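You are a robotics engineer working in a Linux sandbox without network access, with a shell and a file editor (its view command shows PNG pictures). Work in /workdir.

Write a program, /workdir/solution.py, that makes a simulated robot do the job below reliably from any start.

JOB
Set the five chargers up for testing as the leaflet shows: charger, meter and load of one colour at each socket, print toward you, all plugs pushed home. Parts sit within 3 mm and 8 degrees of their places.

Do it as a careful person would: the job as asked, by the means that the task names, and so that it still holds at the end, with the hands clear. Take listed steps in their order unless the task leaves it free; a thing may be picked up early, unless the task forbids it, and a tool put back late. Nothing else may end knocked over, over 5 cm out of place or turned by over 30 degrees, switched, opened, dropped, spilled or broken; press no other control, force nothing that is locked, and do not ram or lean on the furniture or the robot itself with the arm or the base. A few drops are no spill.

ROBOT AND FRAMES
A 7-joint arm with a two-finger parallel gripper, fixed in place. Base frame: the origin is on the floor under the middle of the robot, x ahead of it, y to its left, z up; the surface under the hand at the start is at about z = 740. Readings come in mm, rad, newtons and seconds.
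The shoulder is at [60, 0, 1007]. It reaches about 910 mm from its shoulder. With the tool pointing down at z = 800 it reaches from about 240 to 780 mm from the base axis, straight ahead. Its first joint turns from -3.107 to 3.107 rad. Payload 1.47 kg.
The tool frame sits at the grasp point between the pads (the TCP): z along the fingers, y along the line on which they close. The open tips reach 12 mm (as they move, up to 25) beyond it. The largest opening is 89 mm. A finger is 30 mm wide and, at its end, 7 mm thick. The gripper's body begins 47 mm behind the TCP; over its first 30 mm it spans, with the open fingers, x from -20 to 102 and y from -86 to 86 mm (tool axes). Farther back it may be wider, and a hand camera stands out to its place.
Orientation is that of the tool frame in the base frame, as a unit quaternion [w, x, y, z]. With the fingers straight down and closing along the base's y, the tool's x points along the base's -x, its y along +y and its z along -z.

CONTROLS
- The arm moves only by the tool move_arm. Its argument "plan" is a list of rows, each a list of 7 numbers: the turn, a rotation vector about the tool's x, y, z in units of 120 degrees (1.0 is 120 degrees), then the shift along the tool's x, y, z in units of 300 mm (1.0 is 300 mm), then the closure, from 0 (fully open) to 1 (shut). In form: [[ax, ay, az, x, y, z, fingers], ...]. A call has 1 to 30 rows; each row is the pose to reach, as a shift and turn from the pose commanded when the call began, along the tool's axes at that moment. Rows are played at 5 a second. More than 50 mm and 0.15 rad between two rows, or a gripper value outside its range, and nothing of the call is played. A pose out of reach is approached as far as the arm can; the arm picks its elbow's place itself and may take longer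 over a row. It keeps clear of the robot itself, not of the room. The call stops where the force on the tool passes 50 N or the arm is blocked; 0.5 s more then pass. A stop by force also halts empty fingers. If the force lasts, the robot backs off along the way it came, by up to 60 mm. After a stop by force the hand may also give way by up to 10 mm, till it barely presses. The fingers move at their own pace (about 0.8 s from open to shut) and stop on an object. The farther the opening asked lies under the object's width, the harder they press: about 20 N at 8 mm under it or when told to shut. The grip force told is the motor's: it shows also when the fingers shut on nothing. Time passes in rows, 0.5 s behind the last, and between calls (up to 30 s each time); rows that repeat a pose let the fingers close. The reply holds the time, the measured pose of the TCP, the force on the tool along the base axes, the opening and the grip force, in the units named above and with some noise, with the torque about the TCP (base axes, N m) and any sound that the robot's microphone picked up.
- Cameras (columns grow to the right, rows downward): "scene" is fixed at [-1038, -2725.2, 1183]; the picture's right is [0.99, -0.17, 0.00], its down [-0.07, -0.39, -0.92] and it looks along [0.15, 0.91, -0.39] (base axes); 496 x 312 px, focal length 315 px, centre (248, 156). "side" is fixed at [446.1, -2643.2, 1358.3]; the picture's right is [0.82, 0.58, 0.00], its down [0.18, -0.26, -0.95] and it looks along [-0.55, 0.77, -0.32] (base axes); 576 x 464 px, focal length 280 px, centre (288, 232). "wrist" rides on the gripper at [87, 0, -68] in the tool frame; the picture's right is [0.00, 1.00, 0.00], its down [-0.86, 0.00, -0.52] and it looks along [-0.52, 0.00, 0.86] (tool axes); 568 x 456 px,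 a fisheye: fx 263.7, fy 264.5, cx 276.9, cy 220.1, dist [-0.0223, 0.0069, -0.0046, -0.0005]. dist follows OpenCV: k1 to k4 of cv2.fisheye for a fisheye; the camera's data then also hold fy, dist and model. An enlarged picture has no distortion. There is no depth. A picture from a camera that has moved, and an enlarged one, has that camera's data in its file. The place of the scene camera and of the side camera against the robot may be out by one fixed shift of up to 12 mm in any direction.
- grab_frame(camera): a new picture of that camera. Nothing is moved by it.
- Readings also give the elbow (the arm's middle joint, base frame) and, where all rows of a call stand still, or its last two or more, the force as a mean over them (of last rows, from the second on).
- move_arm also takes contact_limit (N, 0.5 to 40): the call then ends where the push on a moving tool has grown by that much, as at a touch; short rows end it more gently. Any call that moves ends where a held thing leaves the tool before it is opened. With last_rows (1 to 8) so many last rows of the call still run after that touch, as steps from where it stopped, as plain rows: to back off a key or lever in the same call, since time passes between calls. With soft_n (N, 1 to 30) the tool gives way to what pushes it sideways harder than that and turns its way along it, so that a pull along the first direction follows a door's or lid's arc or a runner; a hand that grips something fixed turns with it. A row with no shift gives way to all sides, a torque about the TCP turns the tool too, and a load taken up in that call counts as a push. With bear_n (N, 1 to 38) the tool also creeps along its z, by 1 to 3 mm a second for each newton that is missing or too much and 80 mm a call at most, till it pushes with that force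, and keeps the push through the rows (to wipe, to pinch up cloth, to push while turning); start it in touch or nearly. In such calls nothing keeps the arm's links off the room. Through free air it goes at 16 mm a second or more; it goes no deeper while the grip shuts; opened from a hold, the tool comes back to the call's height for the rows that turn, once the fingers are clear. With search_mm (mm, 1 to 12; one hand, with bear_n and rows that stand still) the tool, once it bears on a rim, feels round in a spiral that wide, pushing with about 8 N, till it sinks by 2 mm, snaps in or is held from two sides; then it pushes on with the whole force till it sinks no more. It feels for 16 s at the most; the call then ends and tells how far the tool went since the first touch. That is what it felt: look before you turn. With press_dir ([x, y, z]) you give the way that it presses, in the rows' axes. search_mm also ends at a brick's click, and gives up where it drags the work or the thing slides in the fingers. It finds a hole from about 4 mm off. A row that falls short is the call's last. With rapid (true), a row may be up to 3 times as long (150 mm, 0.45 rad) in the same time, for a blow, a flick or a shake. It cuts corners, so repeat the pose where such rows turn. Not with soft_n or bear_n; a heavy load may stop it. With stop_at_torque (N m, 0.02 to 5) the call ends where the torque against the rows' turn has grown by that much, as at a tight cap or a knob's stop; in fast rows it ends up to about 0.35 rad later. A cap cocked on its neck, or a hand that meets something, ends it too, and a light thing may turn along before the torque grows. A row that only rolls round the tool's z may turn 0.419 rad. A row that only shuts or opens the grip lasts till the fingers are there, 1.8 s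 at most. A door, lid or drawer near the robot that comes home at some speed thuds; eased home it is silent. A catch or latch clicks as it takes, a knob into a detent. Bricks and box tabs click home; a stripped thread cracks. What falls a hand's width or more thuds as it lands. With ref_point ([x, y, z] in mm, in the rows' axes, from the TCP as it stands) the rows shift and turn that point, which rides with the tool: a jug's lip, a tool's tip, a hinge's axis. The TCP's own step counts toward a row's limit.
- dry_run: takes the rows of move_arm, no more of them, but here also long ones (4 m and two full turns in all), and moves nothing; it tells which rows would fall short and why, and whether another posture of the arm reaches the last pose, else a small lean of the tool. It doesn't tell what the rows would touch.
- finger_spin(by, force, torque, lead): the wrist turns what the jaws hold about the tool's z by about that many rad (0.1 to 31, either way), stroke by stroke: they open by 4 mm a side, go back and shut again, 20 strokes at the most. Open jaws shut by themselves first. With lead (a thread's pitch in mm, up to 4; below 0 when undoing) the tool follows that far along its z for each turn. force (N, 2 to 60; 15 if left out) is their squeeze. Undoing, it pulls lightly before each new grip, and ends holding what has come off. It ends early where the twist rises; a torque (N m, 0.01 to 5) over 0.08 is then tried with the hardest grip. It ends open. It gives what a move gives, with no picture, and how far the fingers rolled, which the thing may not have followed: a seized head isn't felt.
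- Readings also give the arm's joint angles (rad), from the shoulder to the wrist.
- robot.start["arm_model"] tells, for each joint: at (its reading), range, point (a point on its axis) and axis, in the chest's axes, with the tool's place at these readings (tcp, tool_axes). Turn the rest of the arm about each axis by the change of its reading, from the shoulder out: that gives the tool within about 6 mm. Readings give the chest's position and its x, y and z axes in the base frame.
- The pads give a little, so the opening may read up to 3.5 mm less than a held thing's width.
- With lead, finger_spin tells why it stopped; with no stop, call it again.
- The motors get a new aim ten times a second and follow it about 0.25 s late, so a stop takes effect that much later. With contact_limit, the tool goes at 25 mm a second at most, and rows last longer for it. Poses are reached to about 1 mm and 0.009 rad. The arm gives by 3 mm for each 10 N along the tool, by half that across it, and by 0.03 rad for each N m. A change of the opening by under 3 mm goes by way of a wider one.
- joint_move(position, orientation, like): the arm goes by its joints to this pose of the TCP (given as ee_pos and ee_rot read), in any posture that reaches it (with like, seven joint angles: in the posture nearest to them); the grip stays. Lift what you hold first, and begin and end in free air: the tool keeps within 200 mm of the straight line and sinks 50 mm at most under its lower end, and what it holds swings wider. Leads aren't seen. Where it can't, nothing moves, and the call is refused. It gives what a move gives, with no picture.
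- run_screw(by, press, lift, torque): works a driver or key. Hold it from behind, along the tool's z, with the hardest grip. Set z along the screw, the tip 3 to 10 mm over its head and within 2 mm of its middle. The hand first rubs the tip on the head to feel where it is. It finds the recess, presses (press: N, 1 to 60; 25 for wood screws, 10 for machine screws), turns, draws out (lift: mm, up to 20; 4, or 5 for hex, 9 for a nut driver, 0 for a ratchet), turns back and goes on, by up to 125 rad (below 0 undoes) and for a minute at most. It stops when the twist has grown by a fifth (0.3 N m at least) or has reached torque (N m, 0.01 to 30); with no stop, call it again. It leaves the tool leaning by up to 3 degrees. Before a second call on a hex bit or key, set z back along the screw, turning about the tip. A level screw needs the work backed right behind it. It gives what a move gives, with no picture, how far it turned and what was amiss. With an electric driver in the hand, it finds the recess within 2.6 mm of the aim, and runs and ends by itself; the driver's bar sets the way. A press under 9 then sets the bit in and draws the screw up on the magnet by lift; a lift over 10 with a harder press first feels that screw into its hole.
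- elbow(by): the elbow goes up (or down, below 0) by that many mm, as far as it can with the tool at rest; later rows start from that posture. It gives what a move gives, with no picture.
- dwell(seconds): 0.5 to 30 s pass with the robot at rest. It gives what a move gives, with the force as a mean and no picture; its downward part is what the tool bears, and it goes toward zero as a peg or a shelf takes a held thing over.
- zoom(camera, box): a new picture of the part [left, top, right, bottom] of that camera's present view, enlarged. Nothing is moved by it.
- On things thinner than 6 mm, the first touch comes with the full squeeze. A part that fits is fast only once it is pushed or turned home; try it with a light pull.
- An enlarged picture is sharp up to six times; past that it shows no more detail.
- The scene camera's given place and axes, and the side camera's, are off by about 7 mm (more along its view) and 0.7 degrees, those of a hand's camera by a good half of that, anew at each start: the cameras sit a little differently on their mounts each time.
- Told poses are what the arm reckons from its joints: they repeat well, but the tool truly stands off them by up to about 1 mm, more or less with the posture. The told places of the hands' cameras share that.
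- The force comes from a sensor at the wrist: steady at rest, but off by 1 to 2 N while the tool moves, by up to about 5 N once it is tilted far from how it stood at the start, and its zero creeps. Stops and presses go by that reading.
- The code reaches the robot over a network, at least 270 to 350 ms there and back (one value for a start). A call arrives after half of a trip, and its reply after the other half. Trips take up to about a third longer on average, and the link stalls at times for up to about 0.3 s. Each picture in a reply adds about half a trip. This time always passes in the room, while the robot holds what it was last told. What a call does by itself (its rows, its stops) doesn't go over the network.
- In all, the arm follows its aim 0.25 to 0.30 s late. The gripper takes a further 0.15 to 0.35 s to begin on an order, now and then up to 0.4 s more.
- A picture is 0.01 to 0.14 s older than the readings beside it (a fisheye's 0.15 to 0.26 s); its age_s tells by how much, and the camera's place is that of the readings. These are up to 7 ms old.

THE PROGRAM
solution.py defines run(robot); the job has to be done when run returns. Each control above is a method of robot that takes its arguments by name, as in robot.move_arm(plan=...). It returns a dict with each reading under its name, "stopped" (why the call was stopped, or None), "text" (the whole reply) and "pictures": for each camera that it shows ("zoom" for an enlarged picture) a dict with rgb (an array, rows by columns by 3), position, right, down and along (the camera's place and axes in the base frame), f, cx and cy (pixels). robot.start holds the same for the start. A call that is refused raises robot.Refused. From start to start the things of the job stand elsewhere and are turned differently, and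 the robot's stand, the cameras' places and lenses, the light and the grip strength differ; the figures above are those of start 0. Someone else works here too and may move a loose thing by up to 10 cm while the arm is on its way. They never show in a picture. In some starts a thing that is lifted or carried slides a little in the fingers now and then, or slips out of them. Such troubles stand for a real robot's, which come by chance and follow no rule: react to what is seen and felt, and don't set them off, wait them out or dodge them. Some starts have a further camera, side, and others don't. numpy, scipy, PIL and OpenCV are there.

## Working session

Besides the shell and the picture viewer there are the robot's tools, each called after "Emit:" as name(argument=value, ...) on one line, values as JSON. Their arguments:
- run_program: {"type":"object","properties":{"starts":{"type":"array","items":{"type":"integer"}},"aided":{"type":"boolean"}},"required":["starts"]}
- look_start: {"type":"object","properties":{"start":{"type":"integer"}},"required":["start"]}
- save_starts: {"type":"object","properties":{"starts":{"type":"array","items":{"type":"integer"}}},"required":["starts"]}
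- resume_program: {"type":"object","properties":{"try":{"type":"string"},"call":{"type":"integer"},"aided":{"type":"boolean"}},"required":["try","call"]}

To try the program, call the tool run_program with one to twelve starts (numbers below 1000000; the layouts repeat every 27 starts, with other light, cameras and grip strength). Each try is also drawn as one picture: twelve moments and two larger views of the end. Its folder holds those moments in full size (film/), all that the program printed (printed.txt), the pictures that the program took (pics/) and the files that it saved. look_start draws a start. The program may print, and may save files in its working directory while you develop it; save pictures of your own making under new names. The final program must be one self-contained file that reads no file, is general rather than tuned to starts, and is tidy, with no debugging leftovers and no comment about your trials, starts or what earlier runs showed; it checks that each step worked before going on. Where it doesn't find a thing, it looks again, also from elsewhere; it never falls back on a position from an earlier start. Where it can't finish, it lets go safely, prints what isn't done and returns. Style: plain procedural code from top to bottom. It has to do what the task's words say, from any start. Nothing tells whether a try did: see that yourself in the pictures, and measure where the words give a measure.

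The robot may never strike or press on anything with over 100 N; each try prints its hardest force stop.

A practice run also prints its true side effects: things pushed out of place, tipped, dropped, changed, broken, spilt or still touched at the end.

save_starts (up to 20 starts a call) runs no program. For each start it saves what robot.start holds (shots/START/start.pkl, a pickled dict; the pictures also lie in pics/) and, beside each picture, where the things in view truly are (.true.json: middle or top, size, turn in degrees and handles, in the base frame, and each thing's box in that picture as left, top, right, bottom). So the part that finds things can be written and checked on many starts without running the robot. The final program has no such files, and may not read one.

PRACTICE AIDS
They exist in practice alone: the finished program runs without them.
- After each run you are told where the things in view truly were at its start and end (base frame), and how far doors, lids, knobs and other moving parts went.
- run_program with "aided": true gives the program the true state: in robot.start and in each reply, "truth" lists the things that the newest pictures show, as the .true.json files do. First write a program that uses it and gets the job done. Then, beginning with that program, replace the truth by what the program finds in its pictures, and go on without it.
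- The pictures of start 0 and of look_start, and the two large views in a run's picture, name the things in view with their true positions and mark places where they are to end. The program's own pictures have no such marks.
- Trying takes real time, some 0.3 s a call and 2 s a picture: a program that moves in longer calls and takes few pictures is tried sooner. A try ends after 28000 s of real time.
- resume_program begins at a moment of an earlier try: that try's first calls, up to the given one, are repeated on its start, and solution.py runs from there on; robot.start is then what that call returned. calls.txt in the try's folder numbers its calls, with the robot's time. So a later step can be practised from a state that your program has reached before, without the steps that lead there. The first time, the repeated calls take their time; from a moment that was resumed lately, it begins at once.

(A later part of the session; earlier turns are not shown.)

```bash
cd /workdir && cat src/g_plan.py src/z_main.py
```

```text
# ---------------------------------------------------------------- planning the moves

STAND_OFF = 60.0
STEEPEST = 66.0
AWKWARD = 2.5
CEILINGS = (0.8, 3.6, 5.5, 8.0, 16.0)
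PLACES = {'goal': SimpleNamespace(cost=0.0, lean_weight=1.6, onward=()),
          'holder': SimpleNamespace(cost=1.5, lean_weight=0.6, onward=('goal',)),
          'flat': SimpleNamespace(cost=1.5, lean_weight=0.4, onward=('goal', 'holder'))}


@functools.cache
def grasps_of(kind):
    """The ways to hold a part, in families of one width and opening: tool poses in the part's frame, with costs."""
    model, families = KINDS[kind], []
    for zone, axis in itertools.product(range(len(model.body[0])), range(3)):
        centre, half, closing = model.body[0][zone, :3, 3], model.body[1][zone], np.eye(3)[axis]
        u, v = np.delete(np.eye(3), axis, 0)
        face = np.array([a * u + b * v for a in np.arange(0.5 - half @ u, half @ u)
                         for b in np.arange(0.5 - half @ v, half @ v)])
        spots = np.array(list(itertools.product(range(-18, 19, 6), [0], np.arange(-22, 23, 2.0))))
        tools, costs, headings = [], [], []
        for heading, (sign, angle) in enumerate(itertools.product((1, -1), range(0, 360, 10))):
            ahead = turn(closing, angle) @ v
            R = np.column_stack([np.cross(sign * closing, ahead), sign * closing, ahead])
            local = face @ R - spots[:, None]
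            touch = (np.abs(local[..., 0]) < 15) & (local[..., 2] < -0.5) & (local[..., 2] > -37)
            area = touch.sum(1)
            middle = centre + touch @ face / np.maximum(area, 1)[:, None]
            cost = (3 * (1 - ramp(area, 60, min(520, 0.9 * len(face)))) ** 2 + 0.06 * np.hypot(*middle.T[:2])
                    + 0.01 * np.abs(middle[:, 2] - 0.6 * model.height) + 0.02 * np.abs(spots[:, 0]) + 0.5 * (axis > 0))
            tools.append(pose(centre + (spots - fingertip(2 * half[axis]) * Z) @ R.T, R)[area > 70])
            costs.append(cost[area > 70])
            headings.append(np.full(len(costs[-1]), heading))
        tools, costs, headings = map(np.concatenate, (tools, costs, headings))
        rest = tuple(np.delete(array, zone, 0) for array in model.solid)
        free = ((clearance(tools, hand(2 * half[axis]), rest, 1) > 0.45)
                & (clearance(tools, PALM, model.solid, 9) > 8))
        families += [SimpleNamespace(width=2 * half[axis], opening=2 * half[axis] + slack, tools=tools[free],
                                     costs=costs[free] + extra, headings=headings[free])
                     for slack, extra in ((14, 0.0), (7, 0.8)) if free.any()]
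    return families


def swept(shape, distance):
    """Boxes of the hand, drawn out backward along the tool."""
    return shifted(shape[0], -distance / 2 * Z), shape[1] + distance / 2 * Z


def with_hand_cost(cost, tools, family, room, lean_weight, ceiling):
    """Costs raised by each tool pose's lean and nearness to the room; infinite over the ceiling or without room."""
    lean = np.degrees(np.arccos(np.clip(-tools[:, 2, 2], -1, 1)))
    cost = cost + np.where(lean < STEEPEST, lean_weight * (lean / 60) ** 2, np.inf)
    for shape, least, roomy in ((fingers(family.width), 1.3, 3.0), (swept(fingers(family.opening), STAND_OFF), 1.3, 4.0),
                                (swept(joined(PALM, CAMERA), STAND_OFF), 6.0, 16.0)):
        alive = cost < ceiling
        gaps = clearance(tools[alive], shape, room, roomy)
        cost[alive] += np.where(gaps < least, np.inf, 0.5 * ((roomy - gaps) / (roomy - least)) ** 2)
    return np.where(cost < ceiling, cost, np.inf)


def cheapest(costs, labels, count):
    """The indices of the cheapest few finite entries of each label."""
    order = np.lexsort((costs, labels))
    rank = np.arange(len(order)) - np.searchsorted(labels[order], labels[order])
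    return order[(rank < count) & np.isfinite(costs[order])]


def goal_of(w, part):
    below = sum(KINDS[kind].height for kind in itertools.takewhile(lambda kind: kind != part.kind, KINDS))
    return w.fixture @ pose([0, w.sockets[part.colour], STRIP_TOP + below], FACING)


def stack_of(w, colour):
    return [w.parts[kind, colour] for kind in KINDS]


def is_due(w, part):
    """Whether a part's turn has come: all parts of the earlier kinds are in."""
    earlier = list(KINDS)[:list(KINDS).index(part.kind)]
    return not part.done and all(other.done for other in w.parts.values() if other.kind in earlier)


def is_seated(w, part):
    """Whether a part stands at its goal with the plug entered, home or not."""
    if part.pose is None:
        return False
    goal = goal_of(w, part)
    x, y, z = (inverse(goal) @ part.pose)[:3, 3]
    return np.hypot(x, y) < 4 and z < KINDS[part.kind].plug - 3 and apart(goal, part.pose)[1] < 10


def free_spots(w, part):
    """A few points on the board that have room all round."""
    room, spots = obstacles(w, part), []
    points = apply(w.fixture, list(itertools.product(range(-170, 71, 10), range(-360, 361, 10), [BOARD_TOP])))
    space = point_gaps(points, (room[0][2:], room[1][2:])).min(1)
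    merit = np.minimum(space, 60) - 0.06 * np.abs(np.linalg.norm((points - w.shoulder)[:, :2], axis=1) - 470)
    for index in np.argsort(-merit):
        if space[index] > 42 and len(spots) < 4 and all(np.linalg.norm(points[index] - s) > 90 for s in spots):
            spots.append(points[index])
    return spots


def places_for(w, part, T, sort):
    """Poses at which a part, now at T, may be put: its 'goal', the free 'holder's, or free spots to lie 'flat'."""
    model = KINDS[part.kind]
    if sort == 'goal':
        return goal_of(w, part)[None]
    if sort == 'holder':
        kinds = ['charger'] if part.kind == 'charger' else ['meter', 'load']
        poses = [w.fixture @ pose([x, y, HOLDER_SIZE[kind][2]], turn(Z, heading))
                 for kind in kinds for x, y in HOLDERS[kind] for heading in (-90, 90)]
        room = joined(placed(w.fixture, w.leaflet), *loose_shapes(w, part))
        poses = [P for P in poses if clearance(P, model.solid, room)[0] > 4 and (w.held or apart(P, T)[0] > 10)]
    else:
        sides = [turn(X, 90), turn(X, -90)] + [turn(Y, -90 * np.sign(T[2, 0]))] * int(abs(T[2, 0]) > 0.7)
        lying = [w.fixture[:3, :3] @ turn(Z, heading) @ side for heading in range(0, 360, 30) for side in sides]
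        poses = [pose(spot + np.abs(R[2]) @ model.body[1][0] * Z - R @ Z * (model.height - model.plug) / 2, R)
                 for spot in free_spots(w, part) for R in lying]
    return np.array(poses)


def posture_to_take(w, tool, room):
    return best_posture(w, np.array([backed(tool, STAND_OFF), tool, raised(tool, STAND_OFF)]), room)


def posture_to_put(w, tool, room):
    return best_posture(w, np.array([raised(tool, STAND_OFF), tool, backed(tool, STAND_OFF)]), room)


def is_bent(q, least):
    """Whether there is a posture, and its wrist is bent down by at least so much."""
    return q is not None and q[5] > least


def best_move(w, part, T, sorts, ceiling, held=None):
    """The cheapest grasp and place with which a part at T gets on toward its goal; or None.

    A place other than the goal counts only if the part can go on from there, with the whole cost under the ceiling.
    `held` is a family of just the grasp that has been made.
    """
    room, options = obstacles(w, part), []
    places = {sort: places_for(w, part, T, sort) for sort in sorts if PLACES[sort].cost < ceiling}
    for family in [held] if held else grasps_of(part.kind):
        costs = family.costs + part.failures * 0.4 * w.dice.random(72)[family.headings]
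        costs = costs if held else with_hand_cost(costs, T @ family.tools, family, room, 0.5, ceiling)
        keep = cheapest(costs, family.headings, 14)
        for sort, poses in places.items():
            if len(poses) and len(keep):
                effort = PLACES[sort].cost + (sort != 'goal') * np.linalg.norm(poses[:, :3, 3] - T[:3, 3], axis=1) / 900
                effort += 0.2 * (poses[:, 2, 1] > 0.5)
                total = with_hand_cost((effort[:, None] + costs[keep]).ravel(),
                                       (poses[:, None] @ family.tools[keep]).reshape(-1, 4, 4),
                                       family, room, PLACES[sort].lean_weight, ceiling).reshape(len(poses), -1)
                options += [(row[i], family, keep[i], sort, n) for n, row in enumerate(total)
                            for i in cheapest(row, family.headings[keep], 1)]
    out_of_reach, dead_ends = set(), set()
    for cost, family, index, sort, n in sorted(options, key=lambda option: option[0]):
        grasp, place, key = family.tools[index], places[sort][n], (id(family), family.headings[index])
        if key in out_of_reach or (sort, n) in dead_ends or len(dead_ends) > 3 * ceiling:
            continue
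        least_bend = STRAIGHT_WRIST if cost + AWKWARD > ceiling else -np.inf
        if not held and not is_bent(posture_to_take(w, T @ grasp, room), least_bend):
            out_of_reach.add(key)
        elif is_bent(posture_to_put(w, place @ grasp, room), least_bend):
            onward, left = PLACES[sort].onward, ceiling - cost
            if not onward or any(best_move(w, part, place, onward, top) for top in sorted({min(0.8, left), left})):
                return SimpleNamespace(part=part, cost=cost, family=family, grasp=grasp, sort=sort, place=place)
            dead_ends.add((sort, n))
    return None


def lying_on(w, part):
    """The other parts that would be lifted along with a part."""
    above = raised(part.pose, np.array([8.0, 20.0, 35.0, 50.0]))
    return [other for other in w.parts.values() if other is not part and other.pose is not None and not other.done
            and clearance(above, KINDS[part.kind].solid, placed(other.pose, KINDS[other.kind].solid)).min() < -2.5]


def next_move(w, due):
    """A move that brings one of the parts that are due on, or else one that clears a neighbour out of its way."""
    due = sorted(due, key=lambda part: (part.failures, -part.moves))
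    for ceiling, part in itertools.product(CEILINGS, due):
        for sorts in [('goal', 'holder')] + [('flat',)] * (ceiling > 5):
            plan = None if lying_on(w, part) else best_move(w, part, part.pose, sorts, ceiling)
            if plan:
                return plan
    for part in due:
        others = [other for other in w.parts.values() if other.pose is not None and not other.done and other is not part]
        others = sorted(others, key=lambda other: np.linalg.norm(middle_of(other) - middle_of(part)))
        for other in lying_on(w, part) or [other for other in others[:3] if other.moves < 3]:
            plan = best_move(w, other, other.pose, ('holder', 'flat'), CEILINGS[-1])
            if plan:
                return plan
    return None


# ---------------------------------------------------------------- the job

def new_world(robot):
    start = robot.start
    w = SimpleNamespace(robot=robot, arm={key: np.array(value) for key, value in start['arm_model'].items()},
                        chest=np.array(start['chest position']), mount=MOUNT, table=740.0, fixture=None,
                        closure=0.0, held=None, grip=None, width=None, retreat=None, plan=None, stalls=0,
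                        inspections=0, setbacks=0, idle_force=np.zeros(3), sockets=None, snaps=0,
                        popped=dict.fromkeys(COLOURS, 0),
                        leaflet=leaflet_shape(pose([105, 0, 0]), 380), dice=np.random.default_rng(0))
    w.parts = {(kind, colour): SimpleNamespace(kind=kind, colour=colour, pose=None, last_seen=None, done=False,
                                               moves=0, failures=0) for kind in KINDS for colour in COLOURS}
    w.shoulder = w.chest + w.arm['point'][0]
    note(w, start)
    w.wide = view_of(w, start['pictures']['wrist'])
    return w


def search_all_over(w):
    """Look for the missing parts from new directions: over the board first, then over the table round it."""
    for middles in (WHOLE_BOARD, SURROUNDS[:3], SURROUNDS[3:]):
        if missing_parts(w):
            set_opening(w, FULL_OPENING)
            take_stock(w, survey(w, middles, w.dice.uniform(-25, 25) + np.array([-100, 0, 100])))


def find_lost(w):
    """Look for the parts that have got lost: round where they were last, then all over."""
    lost = [part for part in missing_parts(w) if part.last_seen is not None]
    for part in lost:
        point, part.last_seen = part.last_seen, None
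        if part.pose is None:
            set_opening(w, FULL_OPENING)
            take_stock(w, survey(w, [apply(inverse(w.fixture), point)[:2]], (-100, 0, 100)))
        if part.pose is None:
            examine(w, point)
    if any(part.pose is None for part in lost):
        search_all_over(w)


def get_bearings(w):
    """Find the strip, the leaflet and the parts."""
    sightings = find_strip(w)
    views = survey(w, WHOLE_BOARD)
    w.grey = board_grey(w, views)
    w.sockets, w.leaflet = socket_colours(w, sightings), find_leaflet(w, views)
    take_stock(w, views)
    search_all_over(w)


def step(w):
    """Do the next thing that the job needs. Tells whether there is more to do."""
    if w.held:
        support = [part for part in stack_of(w, w.held.colour) if part.done][-1:]
        if w.setbacks >= PATIENCE:
            set_down(w)
        else:
            w.plan = carry(w, w.plan)
            if w.setbacks and support and w.plan.sort == 'goal':
                second_look(w, support[0])
            put(w, w.plan)
        return True
    w.plan, w.setbacks = None, 0
    find_lost(w)
    due = [part for part in w.parts.values() if is_due(w, part)]
    ready = [part for part in due if part.pose is not None and part.failures < 10]
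    seated = [part for part in ready if is_seated(w, part)]
    if seated:
        w.plan = SimpleNamespace(part=seated[0])
        press_home(w, seated[0])
        return True
    loose = [colour for colour in COLOURS if w.popped[colour] and w.parts['meter', colour].failures < 10]
    if loose:
        fasten(w, loose[0])
        return True
    if not due:
        w.inspections += 1
        inspect(w, 1.5 if w.inspections == 1 else 2.8)
        return w.inspections < 4 and not all(part.done and not w.popped[part.colour] for part in w.parts.values())
    w.plan = plan = next_move(w, ready)
    if w.plan:
        log(round(w.reply['t']), name(plan.part), '->', plan.sort, 'cost %.1f' % plan.cost, plan.family.width, plan.family.opening,
            [round(np.degrees(np.arccos(np.clip(-(T @ plan.grasp)[2, 2], -1, 1)))) for T in (plan.part.pose, plan.place)])
        take(w, w.plan)
        return True
    w.stalls += 1
    log('stalled', [name(part) for part in ready])
    for part in ready:
        lose(w, part)
    if not ready:
        search_all_over(w)
    return w.stalls < 4


def recover(w):
    """After a step that failed, note it and get the hand into free air."""
    w.setbacks += 1
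    if w.plan:
        w.plan.part.failures += 1
    if w.held and w.opening < w.width - 4:
        lose(w, w.held)
        w.held = None
    target, w.retreat = raised(w.tool, 30) if w.retreat is None else w.retreat, None
    play(w, straight(w.tool, target))


def attempt(w, action):
    """Run an action; where it fails, tell why, recover and return None."""
    try:
        return action(w) or False
    except Trouble as trouble:
        print(f'Setback: {trouble}.')
        recover(w)
        return None


def run(robot):
    w = new_world(robot)
    if any(attempt(w, get_bearings) is not None for _ in range(3)):
        for _ in range(150):
            if attempt(w, step) is False:
                break
    if w.held:
        attempt(w, set_down)
    attempt(w, lambda w: travel(w, ways_up(w, w.joints)[-1]))
    undone = [name(part) for part in w.parts.values() if not part.done or w.popped[part.colour]]
    print(f"Not done: {', '.join(undone)}." if undone else 'All five stacks are set up.')
```

```bash
cd /workdir && cat src/h_act.py
```

```text
# ---------------------------------------------------------------- handling the parts

IN_HAND_PUSH = 12.0
LIGHT_PUSH = 8.0
TIP_HALF = 7.0
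PATIENCE = 4


def lose(w, part):
    """Forget where a part is, so that it will be looked for."""
    part.last_seen = middle_of(part, w.tool @ w.grip if part is w.held else part.pose)
    part.pose, part.done = None, False


def second_look(w, part):
    """From close by, make sure that a part is still where it was seen. Returns its refined pose."""
    note(w, w.robot.dwell(seconds=0.5))
    view, room = close_view(w, middle_of(part), 50), obstacles(w, part)
    room = joined(room, placed(w.tool @ w.grip, KINDS[w.held.kind].solid)) if w.held else room
    T, found, expected = fit_edges([view], KINDS[part.kind], part.pose, room, stiffness=np.full(6, 3.0))
    distance, angle = apart(T, part.pose)
    log('  second look', round(found / max(expected, 1), 2), expected, round(distance, 1), round(angle, 1), 'ink', round(print_side(w, [view], part, T), 1))
    if found < 0.45 * max(expected, 30) or distance > 4 or angle > 6:
        lose(w, part)
        raise Trouble(f'the {name(part)} is not where it was')
    return T


def take(w, plan):
    """Grasp a part as planned and lift it."""
    part, family = plan.part, plan.family
    set_opening(w, family.opening)
    if not travel(w, posture_to_take(w, part.pose @ plan.grasp, obstacles(w, part))):
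        raise Trouble(f'there is no clear way to the {name(part)}')
    part.pose = second_look(w, part)
    tool = part.pose @ plan.grasp
    try:
        reach(w, backed(tool, 45), 1.0)
        w.retreat = w.tool
        reach(w, tool, 1.0)
        miss = (inverse(tool) @ w.tool)[:3, 3] * [1, 0, 1]
        set_opening(w, 0)
        if abs(w.opening - family.width) > 2.5:
            raise Trouble(f'the grip on the {name(part)} is {w.opening:.1f} mm wide, not {family.width:.0f}')
    except Trouble:
        lose(w, part)
        set_opening(w, family.opening)
        raise
    log('  gripped', round(w.opening, 1), round(w.squeeze), w.force.round(1))
    w.held, w.grip, w.width, w.retreat = part, shifted(inverse(plan.grasp), -miss), family.width, None
    part.moves += 1
    stopped = move(w, raised(w.tool, 25), contact_limit=12.0) or move(w, raised(w.tool, STAND_OFF - 25))
    if stopped:
        raise Trouble(f'lifting the {name(part)} was stopped: {stopped}')


def grip_seen(w, view):
    """The held part's pose in the tool's frame as a picture shows it, and how well (0 to 1) its edges fit."""
    model, room, believed = KINDS[w.held.kind], obstacles(w), view.tool @ w.grip
    closing, middle = np.abs(w.grip[1, :3]).round(), pose([0, 0, model.height / 2])
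    freedom, stiffness = np.r_[1 - closing, closing], np.r_[np.full(3, 0.2), np.where(closing, 0.2, 1000)]

    def judged(T):
        T, found, expected = fit_edges([view], model, T, room, stiffness=stiffness)
        fit = found / max(expected, 40)
        return fit - 0.005 * sum(apart(T, believed)), inverse(view.tool) @ T, fit

    def scattered(T, count, reach, twist):
        steps = w.dice.normal(size=(count, 6)) * np.repeat([reach, twist], 3) * freedom
        return T @ middle @ nudge(steps) @ inverse(middle)

    ranked = [judged(believed)]
    if ranked[0][2] < 0.85:
        maps = [evidence(w, view, w.held, middle_of(w.held, believed))]
        ranked += map(judged, climb(w, maps, model, scattered(believed, 200, 7, 0.25),
                                    [(40, 3, 0.1), (24, 1, 0.05)], freedom))
        ranked += map(judged, scattered(believed, 60, 3, 0.05))
        ranked += map(judged, scattered(view.tool @ max(ranked, key=lambda entry: entry[0])[1], 20, 1.2, 0.03))
    return max(ranked, key=lambda entry: entry[0])[1:]


def check_grip(w):
    """Measure how the part sits in the fingers. Tells whether that is about as it was thought to be."""
    view = close_view(w, middle_of(w.held, w.tool @ w.grip), 45)
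    grip, fit = grip_seen(w, view)
    step = inverse(w.grip) @ grip
    log('  in hand', round(fit, 2), step[:3, 3].round(2), np.degrees(rotation_vector(step[:3, :3])).round(1))
    grip[1, 3] = w.grip[1, 3]
    step, (distance, angle) = inverse(w.grip) @ grip, apart(grip, w.grip)
    slid = fit > 0.5 and (distance > 2.5 or angle > 2.5)
    trust = 1.0 if slid else 0.7 * ramp(fit, 0.6, 0.95)
    w.grip = w.grip @ nudge(trust * np.r_[step[:3, 3], rotation_vector(step[:3, :3])])
    return not slid


def carry(w, plan):
    """Bring the held part over its place, choosing another place where the grip no longer suits. Returns the plan."""
    part = w.held
    for _ in range(5):
        room, tool = obstacles(w), plan.place @ inverse(w.grip)
        held = SimpleNamespace(width=w.width, opening=plan.family.opening, tools=inverse(w.grip)[None],
                               costs=np.zeros(1), headings=np.zeros(1, int))
        sorts = [sort for sort in PLACES if sort != 'goal' or is_due(w, part)]
        fits = (clearance(tool, fingers(w.width), room)[0] > 0.3 and clearance(tool, fingers(held.opening), room)[0] > 0
                and clearance(tool, joined(PALM, CAMERA), room)[0] > 3 and plan.sort in sorts)
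        q = posture_to_put(w, tool, room) if fits else None
        if q is None:
            plan = next(filter(None, (best_move(w, part, w.tool @ w.grip, [sort], CEILINGS[-1], held)
                                      for sort in sorts)), None)
            if plan is None:
                w.setbacks = PATIENCE
                break
            continue
        if not travel(w, q):
            break
        reach(w, raised(tool, KINDS[part.kind].plug + 18), 1.5)
        if check_grip(w):
            return plan
        reach(w, raised(w.tool, 25), 2.0)
    raise Trouble(f'the {name(part)} could not be brought to a place')


def height_over(w, place):
    return (w.tool @ w.grip)[2, 3] - place[2, 3]


def press(w, force, **options):
    """Bear straight down with a force, giving way sideways."""
    options = options or {'soft_n': float(2 + np.hypot(*w.idle_force[:2]))}
    move(w, w.tool, rest=8, bear_n=float(np.clip(force + w.idle_force[2], 1, 38)),
         press_dir=(w.tool[:3, :3].T @ -Z).tolist(), **options)


def ease_off(w):
    """Take the push off the tool without dragging it sideways."""
    if w.force[2] - w.idle_force[2] > 3.5:
        press(w, 1.5)


def insert(w, place, home):
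    """Lower the held part's plug into a socket or a holder. Tells whether it snapped in.

    A load is only entered: pushed home in the fingers, it would prise the meter loose.
    """
    model = KINDS[w.held.kind]
    reach(w, raised(place @ inverse(w.grip), model.plug + 3), 0.35)
    snaps, w.idle_force = w.snaps, w.force
    stopped = move(w, raised(w.tool, (4.0 if home else -1) - height_over(w, place)), pace=2.5, contact_limit=7.0)
    log('  lowered', (inverse(place) @ w.tool @ w.grip)[:3, 3].round(1), w.force.round(1), bool(stopped), 'idle', w.idle_force)
    if w.snaps == snaps and height_over(w, place) > model.plug - 3:
        press(w, 10.0, search_mm=3.0)
        log('  searched', w.snaps - snaps, (inverse(place) @ w.tool @ w.grip)[:3, 3].round(1))
    if home and w.held.kind != 'load' and w.snaps == snaps and height_over(w, place) < model.plug - 3:
        press(w, IN_HAND_PUSH)
        log('  pushed', w.snaps - snaps, (inverse(place) @ w.tool @ w.grip)[:3, 3].round(1), round(apart(place, w.tool @ w.grip)[1], 1))
    ease_off(w)
    if w.snaps > snaps:
        return True
    if home:
        check_grip(w)
    if not -5 < height_over(w, place) < model.plug - 3:
        raise Trouble(f'the plug of the {name(w.held)} did not go in')
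    return False


def release(w, opening):
    """Open the fingers and draw them back."""
    w.held = None
    set_opening(w, opening)
    reach(w, backed(w.tool, STAND_OFF), 3.0)


def put(w, plan):
    """Put the held part in its place and let go."""
    part = w.held
    if plan.sort == 'flat':
        reach(w, raised(plan.place @ inverse(w.grip), 4), 0.5)
        move(w, raised(w.tool, -6), pace=2.0, contact_limit=3.0)
    else:
        part.done = insert(w, plan.place, plan.sort == 'goal')
    part.pose = plan.place
    release(w, plan.family.opening)


def set_down(w):
    """Lower the held part onto a free spot just as it is held, and let go."""
    for spot in free_spots(w, w.held):
        tool = pose(spot + 100 * Z, turn(Z, bearing(w, spot)) @ TOOL_DOWN)
        q = best_posture(w, raised(tool, np.array([0.0, -70.0])), obstacles(w))
        if q is not None and travel(w, q):
            break
    move(w, raised(w.tool, w.table - w.tool[2, 3]), contact_limit=3.0)
    lose(w, w.held)
    release(w, w.width + 10)


def pressing_stance(w, part):
    """For a push on a part's top: the posture over it, the tool's pose, and the point of the tips that touches."""
    room, top = obstacles(w, part), apply(goal_of(w, part), KINDS[part.kind].height * Z)
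    for lean in (0, 12, -12, 24, -24):
        tip, options = np.array([0, TIP_HALF * np.sign(lean), fingertip(0)]), []
        for heading in range(0, 360, 45):
            R = w.fixture[:3, :3] @ turn(Z, heading) @ TOOL_DOWN @ turn(X, lean)
            tool = pose(top - R @ tip, R)
            q = best_posture(w, raised(tool, np.array([STAND_OFF, 0])), room)
            if q is not None and clearance(raised(tool, 6), swept(hand(0), STAND_OFF), room)[0] > 5:
                options.append((np.abs(q - w.joints).max() + abs(q[2]), heading, q, tool))
        if options:
            return *min(options)[2:], tip
    raise Trouble(f'the top of the {name(part)} is out of reach')


def press_home(w, part):
    """Push a seated part down with the shut fingertips, no harder than it takes to make its plug snap in."""
    model, (q, tool, tip) = KINDS[part.kind], pressing_stance(w, part)
    set_opening(w, 0)
    if not travel(w, q):
        raise Trouble(f'there is no clear way to the {name(part)}')
    way = pushing_way(w)
    reach(w, shifted(tool, -(model.plug + 3) * way), 1.0)
    snaps, w.idle_force = w.snaps, w.force
    for force in model.pushes:
        if force > LIGHT_PUSH:
            press(w, force)
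        elif not move(w, shifted(tool, (force + 3) * way), pace=1.0, contact_limit=force):
            break
        log('  pressed', force, w.snaps - snaps, (apply(w.tool, tip) - apply(tool, tip)).round(1), w.force.round(1))
        if w.snaps > snaps or (force >= LIGHT_PUSH and (apply(w.tool, tip) - apply(tool, tip))[2] < 1):
            break
    ease_off(w)
    height = (apply(w.tool, tip) - apply(tool, tip))[2]
    reach(w, raised(w.tool, STAND_OFF), 3.0)
    if not -3 < height < (2.5 if w.snaps > snaps else 1.0):
        lose(w, part)
        raise Trouble(f'the {name(part)} did not go home')
    part.pose, part.done = goal_of(w, part), True


def reseat_meter(w, meter):
    """Reach down over the load, grip the meter under it and push it lightly. Tells how many plugs snapped in."""
    thickness, room = 2 * KINDS['meter'].body[1][0, 1], obstacles(w)
    tools = [goal_of(w, meter) @ pose([0, 0, 28 + fingertip(thickness)], turn(Z, heading) @ TOOL_DOWN)
             for heading in (0, 180)]
    options = [(tool, best_posture(w, raised(tool, np.array([90.0, 0.0])), room)) for tool in tools]
    set_opening(w, 2 * thickness)
    tool = next((tool for tool, q in options if travel(w, q)), None)
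    if tool is None:
        raise Trouble(f'there is no clear way to the {name(meter)}')
    snaps, w.retreat = w.snaps, w.tool
    reach(w, raised(tool, 30), 0.6)
    reach(w, tool, 0.5)
    try:
        set_opening(w, 0)
        if w.snaps == snaps:
            move(w, shifted(w.tool, 7 * pushing_way(w)), pace=1.0, contact_limit=5.0)
    finally:
        set_opening(w, 2 * thickness)
    reach(w, w.retreat, 3.0)
    w.retreat = None
    return w.snaps - snaps


def fasten(w, colour):
    """Make good the plugs of a stack that were heard to pop out."""
    count, (charger, meter, load) = w.popped[colour], stack_of(w, colour)
    meter.failures += 1
    if not load.done:
        (meter if meter.done else charger).done = False
    elif reseat_meter(w, meter) < count:
        load.done = False
    log('  fastened', colour, count, load.done)
    w.popped[colour] -= count


def inspect(w, tolerance):
    """Look at each stack from two sides; a part that isn't seen at its goal is no longer done."""
    set_opening(w, FULL_OPENING)
    views = {colour: [] for colour in sorted(COLOURS, key=w.sockets.get)}
    for side, colour in itertools.product((25, -25, 155, -155, 60, -60), views):
        point = middle_of(w.parts['meter', colour])
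        if len(views[colour]) < 2 and any(visit(w, point, 240, heading_of(w.fixture) + side, slant)
                                          for slant in (55, 42, 30)):
            views[colour].append(close_view(w, point, 80))
    for part in list(w.parts.values()):
        goal = goal_of(w, part)
        T, found, expected = fit_edges(views[part.colour], KINDS[part.kind], goal, obstacles(w, part),
                                       (4.0, 2.4, 1.6, 1.0, 0.6), np.full(6, 1.0))
        (x, y, z), angle = (inverse(goal) @ T)[:3, 3], apart(T, goal)[1]
        log('inspected', name(part), len(views[part.colour]), round(found / max(expected, 1), 2), expected, (inverse(goal) @ T)[:3, 3].round(1), round(angle, 1), 'ink', round(print_side(w, views[part.colour], part, T), 1))
        if found < 0.45 * expected:
            lose(w, part)
        elif z > tolerance or np.hypot(x, y) > 2 + tolerance or angle > 3 * tolerance:
            part.pose, part.done = T, False
```

```bash
cd /workdir && cat src/d_cam.py src/e_see.py
```

```text
# ---------------------------------------------------------------- pictures

def view_of(w, picture):
    """A picture with the poses of the tool and of the camera, as it truly sits on its mount."""
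    U, _, V = np.linalg.svd(np.column_stack([picture['right'], picture['down'], picture['along']]))
    tool = pose(w.tool[:3, 3], U @ V @ MOUNT[:3, :3].T)
    return SimpleNamespace(rgb=picture['rgb'].astype(np.float32), tool=tool, camera=tool @ w.mount,
                           opening=w.opening, dist=picture.get('dist'), joints=w.joints,
                           f=np.array([picture['f'], picture.get('fy', picture['f'])]),
                           centre=np.array([picture['cx'], picture['cy']]) - 0.5)


def project(view, points):
    local = (points - view.camera[:3, 3]) @ view.camera[:3, :3]
    if view.dist is None:
        return view.centre + view.f * local[..., :2] / np.maximum(local[..., 2:], 1)
    radius = np.linalg.norm(local[..., :2], axis=-1, keepdims=True) + 1e-9
    angle = np.minimum(np.arctan2(radius, local[..., 2:]), 1.5)
    bent = angle * np.polyval([*view.dist[::-1], 1], angle ** 2)
    return view.centre + view.f * bent * local[..., :2] / radius


def sample(image, pixels):
    """Image values at pixel positions of any shape; zero outside the image."""
    flat = pixels.reshape(-1, 2).astype(np.float32)
    grid = np.vstack([flat, np.zeros((-len(flat) % 256, 2), np.float32)]).reshape(-1, 256, 2)
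    values = cv2.remap(image, grid, None, cv2.INTER_LINEAR).reshape(-1, *image.shape[2:])
    return values[:len(flat)].reshape(*pixels.shape[:-1], *image.shape[2:])


def hand_in(view):
    return placed(view.tool, joined(fingers(view.opening), PALM))


def wide_view(w):
    w.wide = view_of(w, w.robot.grab_frame(camera='wrist')['pictures']['wrist'])
    return w.wide


def close_view(w, point, radius):
    """An enlarged picture of what lies within a radius of a point."""
    lens = SimpleNamespace(**{**vars(w.wide), 'camera': w.tool @ w.mount})
    middle = project(lens, np.asarray(point, float))
    half = np.clip(w.wide.f[0] * np.arctan2(radius, np.linalg.norm(point - lens.camera[:3, 3])), 40, 150)
    middle = np.clip(middle, half, np.array(w.wide.rgb.shape[1::-1]) - half)
    box = [int(v) for v in (*(middle - half), *(middle + half))]
    return view_of(w, w.robot.zoom(camera='wrist', box=box)['pictures']['zoom'])


def looking_pose(point, distance, heading, slant, roll=0.0):
    """The tool pose whose camera looks at a point, slanted from straight down toward a heading (degrees)."""
    lean = np.degrees(np.arctan2(-GAZE[0], GAZE[2]))
    R = turn(Z, heading) @ turn(Y, -slant) @ turn(Z, roll) @ TOOL_DOWN @ turn(Y, lean)
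    return pose(point - R @ (distance * GAZE + EYE), R)


def bearing(w, point):
    return np.degrees(np.arctan2(point[1] - w.shoulder[1], point[0] - w.shoulder[0]))


def heading_of(frame):
    return np.degrees(np.arctan2(frame[1, 0], frame[0, 0]))


def visit(w, point, distance, heading, slant):
    """Bring the camera to rest where it sees a point along a direction. Tells whether that could be done."""
    room, options = obstacles(w), []
    for roll in (0, 35, -35, 70, -70, 110, -110):
        tool = looking_pose(point, distance, heading, slant, roll)
        if clearance(tool, carried_shape(w), open_air(w))[0] > ELBOW_ROOM + 2:
            q = best_posture(w, tool, room)
            if q is not None:
                options.append((np.abs(q - w.joints).max() + 0.3 * abs(q[2]) + abs(roll) / 200, len(options), q))
    if not any(travel(w, q) for _, _, q in sorted(options)[:2]):
        return False
    note(w, w.robot.dwell(seconds=0.5))
    return True


def map_of(view, frame, xs, ys, height):
    """The picture laid out on a level plane, rows along the frame's x and columns along its y."""
    grid = np.stack(np.broadcast_arrays(xs[:, None], ys[None], height), -1)
    return sample(view.rgb, project(view, apply(frame, grid)))


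# ---------------------------------------------------------------- finding the strip

def ring_response(plan, grain):
    """How much a map looks like a bright socket ring on a dark ground, at each place."""
    light = np.log(plan.max(2) + 12)
    reach = int(28 / grain)
    radius = grain * np.hypot(*np.mgrid[-reach:reach + 1, -reach:reach + 1])

    def mean(middle, half):
        kernel = np.clip((half - np.abs(radius - middle)) / grain + 0.5, 0, 1).astype(np.float32)
        return cv2.filter2D(light, -1, kernel / kernel.sum())

    return mean(RING_RADIUS, 1.2) - np.maximum(mean(RING_RADIUS - 5, 2), mean(RING_RADIUS + 5, 1.5))


def spot_strip(w, view):
    """The fixture's frame from one wide picture, and how clearly its five rings show."""
    grain = 1.5
    xs, ys = [view.camera[i, 3] + np.arange(-450, 450, grain) for i in (0, 1)]
    response = ring_response(map_of(view, pose(), xs, ys, w.table + STRIP_TOP), grain)
    response = np.clip(ndimage.maximum_filter(response, 3), 0, 0.4)
    best = (0, None)
    for heading in np.arange(0, 180, 1.0):
        across = turn(Z, heading)[:2, 1]
        total = sum(np.sqrt(np.roll(response, tuple(np.rint(-y * across / grain).astype(int)), (0, 1)))
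                    for y in SOCKETS)
        i, j = np.unravel_index(total.argmax(), total.shape)
        if total[i, j] > best[0]:
            away = turn(Z, heading)[:2, 0] @ [xs[i], ys[j]] > 0
            best = (total[i, j], pose([xs[i], ys[j], w.table], turn(Z, heading + (0 if away else 180))))
    return best[1], (best[0] / len(SOCKETS)) ** 2


def ring_pixels(w, view, leeway):
    """The sockets that a view shows whole, as (index, pixel of the ring's middle)."""
    grain, found = 0.25, []
    span = np.arange(-28 - leeway, 28.01 + leeway, grain)
    for index, y in enumerate(SOCKETS):
        rim = apply(w.fixture, [0, y, STRIP_TOP] + turn(Z, np.arange(0, 360, 30.0)) @ X * (RING_RADIUS + 7))
        pixels = project(view, rim)
        if (pixels.min() < 0 or pixels.max() > len(view.rgb)
                or hidden(view.camera[:3, 3], rim, hand_in(view)).any()):
            continue
        margin = int(28 / grain)
        response = ring_response(map_of(view, w.fixture, span, span + y, STRIP_TOP), grain)
        response = response[margin:-margin, margin:-margin]
        if response.max() > 0.15:
            peak = np.array(ndimage.center_of_mass(np.maximum(response - 0.8 * response.max(), 0)))
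            middle = [*(peak * grain - leeway + [0, y]), STRIP_TOP]
            found.append((index, project(view, apply(w.fixture, middle))))
    return found


def calibrate(w, sightings):
    """Fit the camera's seat on its mount and the fixture's frame to the rings seen from several sides."""
    first = w.fixture

    def unpack(p):
        return MOUNT @ nudge([*p[:3], *p[3:6] / 200]), first @ nudge([*p[6:9], 0, 0, p[9] / 200])

    def misfit(p):
        mount, fixture = unpack(p)
        errors = [p[:3] / 25, p[3:6] / 10]
        for view, rings in sightings:
            view.camera = view.tool @ mount
            for index, pixel in rings:
                middle = apply(fixture, [0, SOCKETS[index], STRIP_TOP])
                errors.append((project(view, middle) - pixel) / view.f * np.linalg.norm(middle - view.camera[:3, 3]))
        return np.concatenate(errors)

    fit = least_squares(misfit, np.zeros(10), loss='soft_l1', f_scale=0.5)
    w.mount, w.fixture = unpack(fit.x)
    w.table = w.fixture[2, 3]
    return np.sqrt(np.mean(misfit(fit.x)[6:] ** 2))


def find_strip(w):
    """Find the strip from high up, then measure it and the camera from close by. Returns the close pictures."""
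    ahead = bearing(w, w.tool[:3, 3])
    for offset in (0, -30, 30, -60, 60, -90, 90):
        w.fixture = None
        spot = w.shoulder * [1, 1, 0] + turn(Z, ahead + offset) @ [500, 0, w.table + STRIP_TOP]
        if not visit(w, spot, 380, ahead + offset, 15):
            continue
        frame, clearness = spot_strip(w, wide_view(w))
        if clearness < 0.15:
            continue
        if visit(w, apply(frame, STRIP_TOP * Z), 350, heading_of(frame) + offset / 4, 15):
            frame = spot_strip(w, wide_view(w))[0]
        w.fixture, sightings = frame, []
        for y, side, slant, distance in ((0, 0, 22, 230), (90, 15, 45, 300), (60, 80, 42, 210), (0, 90, 3, 200),
                                         (0, 150, 25, 200), (0, -150, 20, 320), (0, -90, 3, 300),
                                         (-60, -80, 42, 300), (-90, -15, 45, 210), (0, -25, 8, 220)):
            spot = apply(w.fixture, [0, y, STRIP_TOP])
            if visit(w, spot, distance, heading_of(frame) + side, slant):
                view = close_view(w, spot, 125)
                sightings.append((view, ring_pixels(w, view, 16)))
        if sum(len(rings) > 1 for _, rings in sightings) >= 5:
            calibrate(w, sightings)
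            sightings = [(view, ring_pixels(w, view, 3)) for view, _ in sightings]
            error = calibrate(w, sightings)
            log('calibration', round(error, 2), len(sightings), (inverse(MOUNT) @ w.mount)[:3, 3].round(1), w.table)
            if error < 1.0 and len({index for _, rings in sightings for index, _ in rings}) == len(SOCKETS):
                return sightings
    raise Trouble('the strip was not found')

# ---------------------------------------------------------------- seeing the parts

HUES = {'red': (2, 16, 0.45), 'green': (135, 35, 0.3), 'blue': (210, 22, 0.35), 'yellow': (45, 11, 0.55)}


def ramp(value, low, high):
    return np.clip((value - low) / (high - low), 0, 1)


def colour_maps(w, rgb):
    """For each colour, for the table and for 'dark', how well each pixel fits it, with the board taken as grey."""
    hue, saturation, value = cv2.split(cv2.cvtColor((rgb / w.grey).astype(np.float32), cv2.COLOR_RGB2HSV))

    def near(middle, spread):
        return ramp(-np.abs((hue - middle + 180) % 360 - 180), -spread - 6, -spread)

    maps = {name: near(middle, spread) * ramp(saturation, least - 0.07, least + 0.07) * ramp(value, 0.15, 0.3)
            for name, (middle, spread, least) in HUES.items()}
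    creamy = near(37, 14) * ramp(saturation, 0.04, 0.07) * ramp(value, 0.6, 1.0)
    maps['white'] = ramp(-saturation, -0.21, -0.17) * np.maximum(ramp(value, 1.6, 2.0), creamy)
    maps['table'] = near(38, 8) * ramp(saturation, 0.18, 0.22) * ramp(-saturation, -0.48, -0.4)
    maps['dark'] = ramp(-value, -0.8, -0.55)
    return maps


def covered(view, shape, grow=0):
    """The pixels on which a set of boxes shows."""
    mask = np.zeros(view.rgb.shape[:2], np.uint8)
    edges = np.array([(a, b) for a in range(8) for b in range(a) if np.abs(SIGNS[a] - SIGNS[b]).sum() == 2])
    for points in corners(shape).reshape(-1, 8, 3):
        ends = points[edges]
        points = (ends[:, :1] + np.linspace(0, 1, 9)[:, None] * (ends[:, 1:] - ends[:, :1])).reshape(-1, 3)
        points = points[(points - view.camera[:3, 3]) @ view.camera[:3, 2] > 15]
        if len(points) > 2:
            hull = cv2.convexHull(np.clip(project(view, points), -9000, 9000).astype(np.int32))
            cv2.fillConvexPoly(mask, hull, 1)
    return cv2.dilate(mask, np.ones((2 * grow + 1, 2 * grow + 1), np.uint8)) > 0


def evidence(w, view, part, near):
    """Small maps that tell how much each pixel speaks for a surface: lit or shaded paint or metal, or a screen."""
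    scale = np.linalg.norm(near - view.camera[:3, 3]) / view.f[0] / 0.8
    small = SimpleNamespace(**vars(view))
    small.rgb = cv2.resize(view.rgb, None, fx=scale, fy=scale, interpolation=cv2.INTER_AREA)
    small.f, small.centre = view.f * scale, (view.centre + 0.5) * scale - 0.5
    maps = colour_maps(w, small.rgb)
    own = cv2.morphologyEx(cv2.medianBlur(maps[part.colour], 3), cv2.MORPH_CLOSE, np.ones((5, 5)))
    table = cv2.morphologyEx(maps['table'], cv2.MORPH_OPEN, np.ones((5, 5)))
    taken = np.any([covered(small, shape, 1) for shape in [hand_in(view), *loose_shapes(w, part)]], 0)
    others = np.max([maps[name] for name in HUES if name != part.colour], 0)
    doubt = np.where(taken, 0.1, np.where(covered(small, placed(w.fixture, joined(STRIP, BLOCKS))), 0.3, 1))
    doubt, worth = doubt * (1 - 0.7 * others), np.where(taken, 0.25, 1)
    light = np.log(small.rgb.mean(2) + 20)
    ribbed = ramp(cv2.blur(np.abs(light - cv2.GaussianBlur(light, (0, 0), 1.5)), (5, 5)), 0.02, 0.06)
    foreign = np.max([maps['white'], ribbed, ~covered(small, placed(w.fixture, BOARD), 3)], 0) * (1 - table)
    lit = worth * own - 0.8 * doubt * (1 - own)
    shaded = worth * own - doubt * (1 - own) * (0.2 + 0.6 * table) if part.colour == 'white' else lit
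    metal = 0.6 * worth * foreign * (1 - others) - doubt * (0.2 * (1 - foreign) + 0.5 * table)
    screen = 0.4 * worth * maps['dark'] - 0.5 * doubt * (1 - maps['dark'])
    layers = np.stack([shaded, lit, metal, metal, screen, screen]).astype(np.float32)
    small.layers = np.stack([cv2.GaussianBlur(layer, (0, 0), 1.6) for layer in layers])
    small.layers[:, [0, -1]] = small.layers[:, :, [0, -1]] = 0
    return small


def area_score(maps, model, poses):
    """How much area (square mm, a view) of fitting colour each pose of a model covers, less what doesn't fit."""
    points = np.c_[model.patches[:, :3], np.ones(len(model.patches))].T.astype(np.float32)
    areas = model.patches[:, 3:6].T.astype(np.float32)
    upward = poses[:, 2, :3].astype(np.float32) @ unit(areas.T).T > 0.6
    layer, total = 2 * model.patches[:, 6].astype(np.int32) + upward, 0
    for view in maps:
        local = (inverse(view.camera) @ poses)[:, :3].astype(np.float32)
        x, y, z = np.swapaxes(local @ points, 0, 1)
        height, width = view.layers.shape[1:]
        column = np.clip(x / z * np.float32(view.f[0]) + np.float32(view.centre[0] + 0.5), 0, width - 1)
        row = np.clip(y / z * np.float32(view.f[1]) + np.float32(view.centre[1] + 0.5), 0, height - 1)
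        seen = np.maximum(-(unit(local[:, None, :, 3]) @ local[:, :, :3])[:, 0] @ areas, 0)
        total = total + dot(seen, view.layers[layer, row.astype(np.int32), column.astype(np.int32)])
    return total / len(maps)


def climb(w, maps, model, poses, rounds, freedom=None):
    """Improve poses by random trials, each by itself, keeping the better ones; rounds are (keep, mm, rad)."""
    middle = pose([0, 0, model.height / 2])
    scores = area_score(maps, model, poses)
    for keep, reach, twist in rounds:
        best = np.argsort(-scores)[:keep]
        poses, scores = poses[best], scores[best]
        for _ in range(4):
            steps = w.dice.normal(size=(len(poses), 10, 6)) * np.repeat([reach, twist], 3)
            steps *= w.dice.uniform(0.2, 1, steps.shape[:2] + (1,)) * (1 if freedom is None else freedom)
            trials = poses[:, None] @ middle @ nudge(steps.reshape(-1, 6)).reshape(-1, 10, 4, 4) @ inverse(middle)
            tried = area_score(maps, model, trials.reshape(-1, 4, 4)).reshape(-1, 10)
            rows, pick = np.arange(len(poses)), tried.argmax(1)
            better = tried[rows, pick] > scores
            poses[better], scores[better] = trials[rows, pick][better], tried[rows, pick][better]
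    return poses[np.argsort(-scores)]


def find_edges(view, model, T, blockers, leeway):
    """Match a model's visible edges to the picture: points, their directions across, offsets (mm), strengths."""
    if not hasattr(view, 'tones'):
        view.tones = cv2.GaussianBlur(np.log(view.rgb + 20), (0, 0), 1.0)
    eye, lines = apply(inverse(T), view.camera[:3, 3]), model.lines
    ray = unit(lines[:, :3] - eye)
    across = np.cross(lines[:, 3:6], ray)
    front = np.stack([dot(ray, lines[:, 6:9]), dot(ray, lines[:, 9:12])]) < -0.02
    keep = (front.any(0) | (lines[:, 13] != 0)) & (np.linalg.norm(across, axis=1) > 0.3)
    across, outward = unit(across), lines[:, 6:9] + lines[:, 9:12]
    side = np.where(lines[:, 13] != 0, lines[:, 13], np.sign(dot(across, outward)) * ~front.all(0))
    points = lines[:, :3] + (side * lines[:, 12])[:, None] * across
    keep &= ~hidden(eye, points + (lines[:, 13] == 0)[:, None] * outward * (lines[:, 12:13] + 0.05), model.opaque, 0.3)
    points, along, across = apply(T, points[keep]), lines[keep, 3:6] @ T[:3, :3].T, across[keep] @ T[:3, :3].T
    pixels = project(view, points)
    keep = ((pixels > 12) & (pixels < len(view.rgb) - 12)).all(1) & ~hidden(view.camera[:3, 3], points, blockers)
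    points, along, across, pixels = points[keep], along[keep], across[keep], pixels[keep]
    if not len(points):
        return points, across, np.zeros(0), np.zeros(0)
    grain = 0.15
    offsets = grain * np.arange(-int(leeway / grain) - 2, int(leeway / grain) + 3)
    grid = (pixels[:, None, None] + offsets[:, None, None] * (project(view, points + across) - pixels)[:, None, None]
            + np.linspace(-1, 1, 5)[:, None] * (project(view, points + along) - pixels)[:, None, None])
    profile = sample(view.tones, np.clip(grid, 0, len(view.rgb) - 1)).mean(2)
    slope = np.linalg.norm(profile[:, 2:] - profile[:, :-2], axis=2) / (2 * grain)
    before, here, after = slope[:, :-2], slope[:, 1:-1], slope[:, 2:]
    strength = np.where((here >= before) & (here > after), ramp(here, 0.08, 0.35), 0)
    pick = (strength * np.sqrt(here) * np.exp(-(offsets[2:-2] / leeway) ** 2 * 1.5)).argmax(1)
    at = np.arange(len(points)), pick
    bend = np.minimum(before[at] - 2 * here[at] + after[at], -1e-6)
    fine = np.clip(0.5 * (before[at] - after[at]) / bend, -0.5, 0.5)
    return points, across, offsets[2:-2][pick] + grain * fine, strength[at]


def fit_edges(views, model, T, room, leeways=(2.4, 1.6, 1.0, 0.6), stiffness=np.zeros(6)):
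    """Refine a pose on the edges in the views. Returns it, with the number of edge samples found and expected."""
    first, middle = T, pose([0, 0, model.height / 2])
    close = point_gaps(T[:3, 3], room) < 110
    blockers = [joined(hand_in(view), (room[0][close], room[1][close])) for view in views]
    for leeway in leeways:
        found = [find_edges(view, model, T, shape, leeway) for view, shape in zip(views, blockers)]
        points, across, offsets, strength = map(np.concatenate, zip(*found))
        points, across = apply(inverse(T @ middle), points), across @ T[:3, :3]
        J = np.hstack([across, np.cross(points, across) / 20])
        drift = inverse(first @ middle) @ T @ middle
        drift, step = np.r_[drift[:3, 3], 20 * rotation_vector(drift[:3, :3])], np.zeros(6)
        for spread in (leeway, leeway / 2, leeway / 3, leeway / 4):
            weights = strength / (1 + ((offsets - J @ step) / spread) ** 2) ** 2
            step = np.linalg.solve((J.T * weights) @ J + np.diag(stiffness + 0.05),
                                   (J.T * weights) @ offsets - stiffness * drift)
        T = T @ middle @ nudge([*step[:3], *step[3:] / 20]) @ inverse(middle)
    return T, (strength * ramp(-np.abs(offsets - J @ step), -0.55, -0.25)).sum(), len(offsets)


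def half_turn(model, axis):
    middle = pose([0, 0, model.height / 2])
    return middle @ pose(rotation=turn(axis, 180)) @ inverse(middle)


def same_outline(model, A, B, reach=2.5):
    """Whether two poses put the body in the same place, whichever way its print faces."""
    a, b = corners(placed(A, model.body)), corners(placed(B, model.body))
    return np.linalg.norm(a[:, None] - b, axis=2).min(1).max() < reach


def recognise(w, views, part, near):
    """The best pose of a part near a point, but for the side of its print, and how well (0 to 1) its edges fit."""
    model, room = KINDS[part.kind], obstacles(w, part)
    maps = [evidence(w, view, part, near) for view in views]
    resting = [turn(Z, heading) @ R for heading in range(0, 360, 15)
               for R in (np.eye(3), turn(X, 90), turn(X, -90), turn(Y, 90))]
    rotations = np.concatenate([np.tile(resting, (25, 1, 1)), Rotation.random(2400, w.dice).as_matrix()])
    centres = near + w.dice.normal(size=(len(rotations), 3)) * 11
    poses = pose(centres - rotations @ [0, 0, model.height / 2], rotations)
    guesses = []
    for T in climb(w, maps, model, poses, [(300, 6, 0.2), (200, 3, 0.15), (150, 2, 0.1), (120, 1, 0.05)]):
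        if len(guesses) < 12 and not any(same_outline(model, T, other, 4) for other in guesses):
            guesses.append(T)

    def judged(T):
        T, found, expected = fit_edges(views, model, T, room, (3.0, 2.0, 1.2, 0.6))
        sunk = max(0, -clearance(T, model.body, room)[0] - 1.5)
        afloat = max(0, clearance(T, model.solid, room)[0] - 2.5)
        area = area_score(maps, model, T[None])[0]
        score = (found - 0.35 * expected) / len(views) + area / 25 - 3 * min(sunk, 10) - min(afloat, 10)
        return score, T, found / max(expected, 60) - 0.02 * min(sunk, 10)

    flips = [half_turn(model, Y)] + [half_turn(model, axis) for axis in (X, Z) if part.kind == 'meter']
    ranked = sorted(map(judged, guesses), key=lambda entry: -entry[0])
    ranked += [judged(T @ flip) for _, T, _ in ranked[:3] for flip in flips]
    for attempt in range(14):
        _, T, fit = max(ranked, key=lambda entry: entry[0])
        if fit < 0.85:
            T = T @ flips[0] if fit < 0.6 and attempt % 3 == 1 else T
            ranked.append(judged(T @ nudge(w.dice.normal(size=6) * np.repeat([2.0, 0.06], 3) * w.dice.random())))
    return max(ranked, key=lambda entry: entry[0])[1:]


def showing(view, points, normals, blockers):
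    """Which points of a surface a view shows."""
    eye, pixels = view.camera[:3, 3], project(view, points)
    inside = ((pixels > 3) & (pixels < np.array(view.rgb.shape[1::-1]) - 3)).all(1)
    return (inside & (dot(unit(eye - points), normals) > 0.2)
            & ~hidden(eye, points + 0.5 * normals, joined(hand_in(view), blockers)))


def paint_colour(w, views, part, T):
    """The colour that shows on a part's painted faces."""
    model, tones = KINDS[part.kind], []
    patches = model.patches[model.patches[:, 6] == PAINT]
    points, normals = apply(T, patches[:, :3]), unit(patches[:, 3:6]) @ T[:3, :3].T
    for view in views:
        tones.append(sample(view.rgb, project(view, points))[showing(view, points, normals, obstacles(w, part))])
    maps = colour_maps(w, np.concatenate(tones + [np.zeros((1, 3))])[None])
    best = max(HUES, key=lambda name: maps[name].mean())
    return best if maps[best].mean() > 0.4 else 'white' if maps['white'].mean() > 0.15 else None


def ink(w, view, part, T):
    """What a view says of a part's -y face: above 0 where it shows the print, below 0 where it shows none."""
    model = KINDS[part.kind]
    x0, x1, z0, z1 = model.label
    xs, zs = np.meshgrid(np.arange(x0, x1, 0.4), np.arange(z0, z1, 0.4))
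    points = apply(T, np.stack([xs.ravel(), np.full(xs.size, -model.body[1][0, 1]), zs.ravel()], 1))
    clear = showing(view, points, -T[:3, 1], obstacles(w, part))
    if clear.mean() < 0.7:
        return 0.0
    tones = np.log(sample(cv2.GaussianBlur(view.rgb, (0, 0), 0.7), project(view, points)) + 20)
    ground = ndimage.median_filter(tones.reshape(*xs.shape, 3), (1, 25, 1)).reshape(-1, 3)
    contrast = np.percentile(np.abs(tones - ground).max(1)[clear], 88)
    squareness = unit(points.mean(0) - view.camera[:3, 3]) @ T[:3, 1]
    return float(np.clip(1.5 * np.log(contrast / 0.085 + 1e-3), -1, 1) * ramp(squareness, 0.2, 0.55))


def print_side(w, views, part, T):
    """How sure the views make it (1 is sure) that the print is on the -y face, or, below 0, on the other."""
    behind = T @ half_turn(KINDS[part.kind], Z)
    return sum(ink(w, view, part, T) - ink(w, view, part, behind) for view in views)
```

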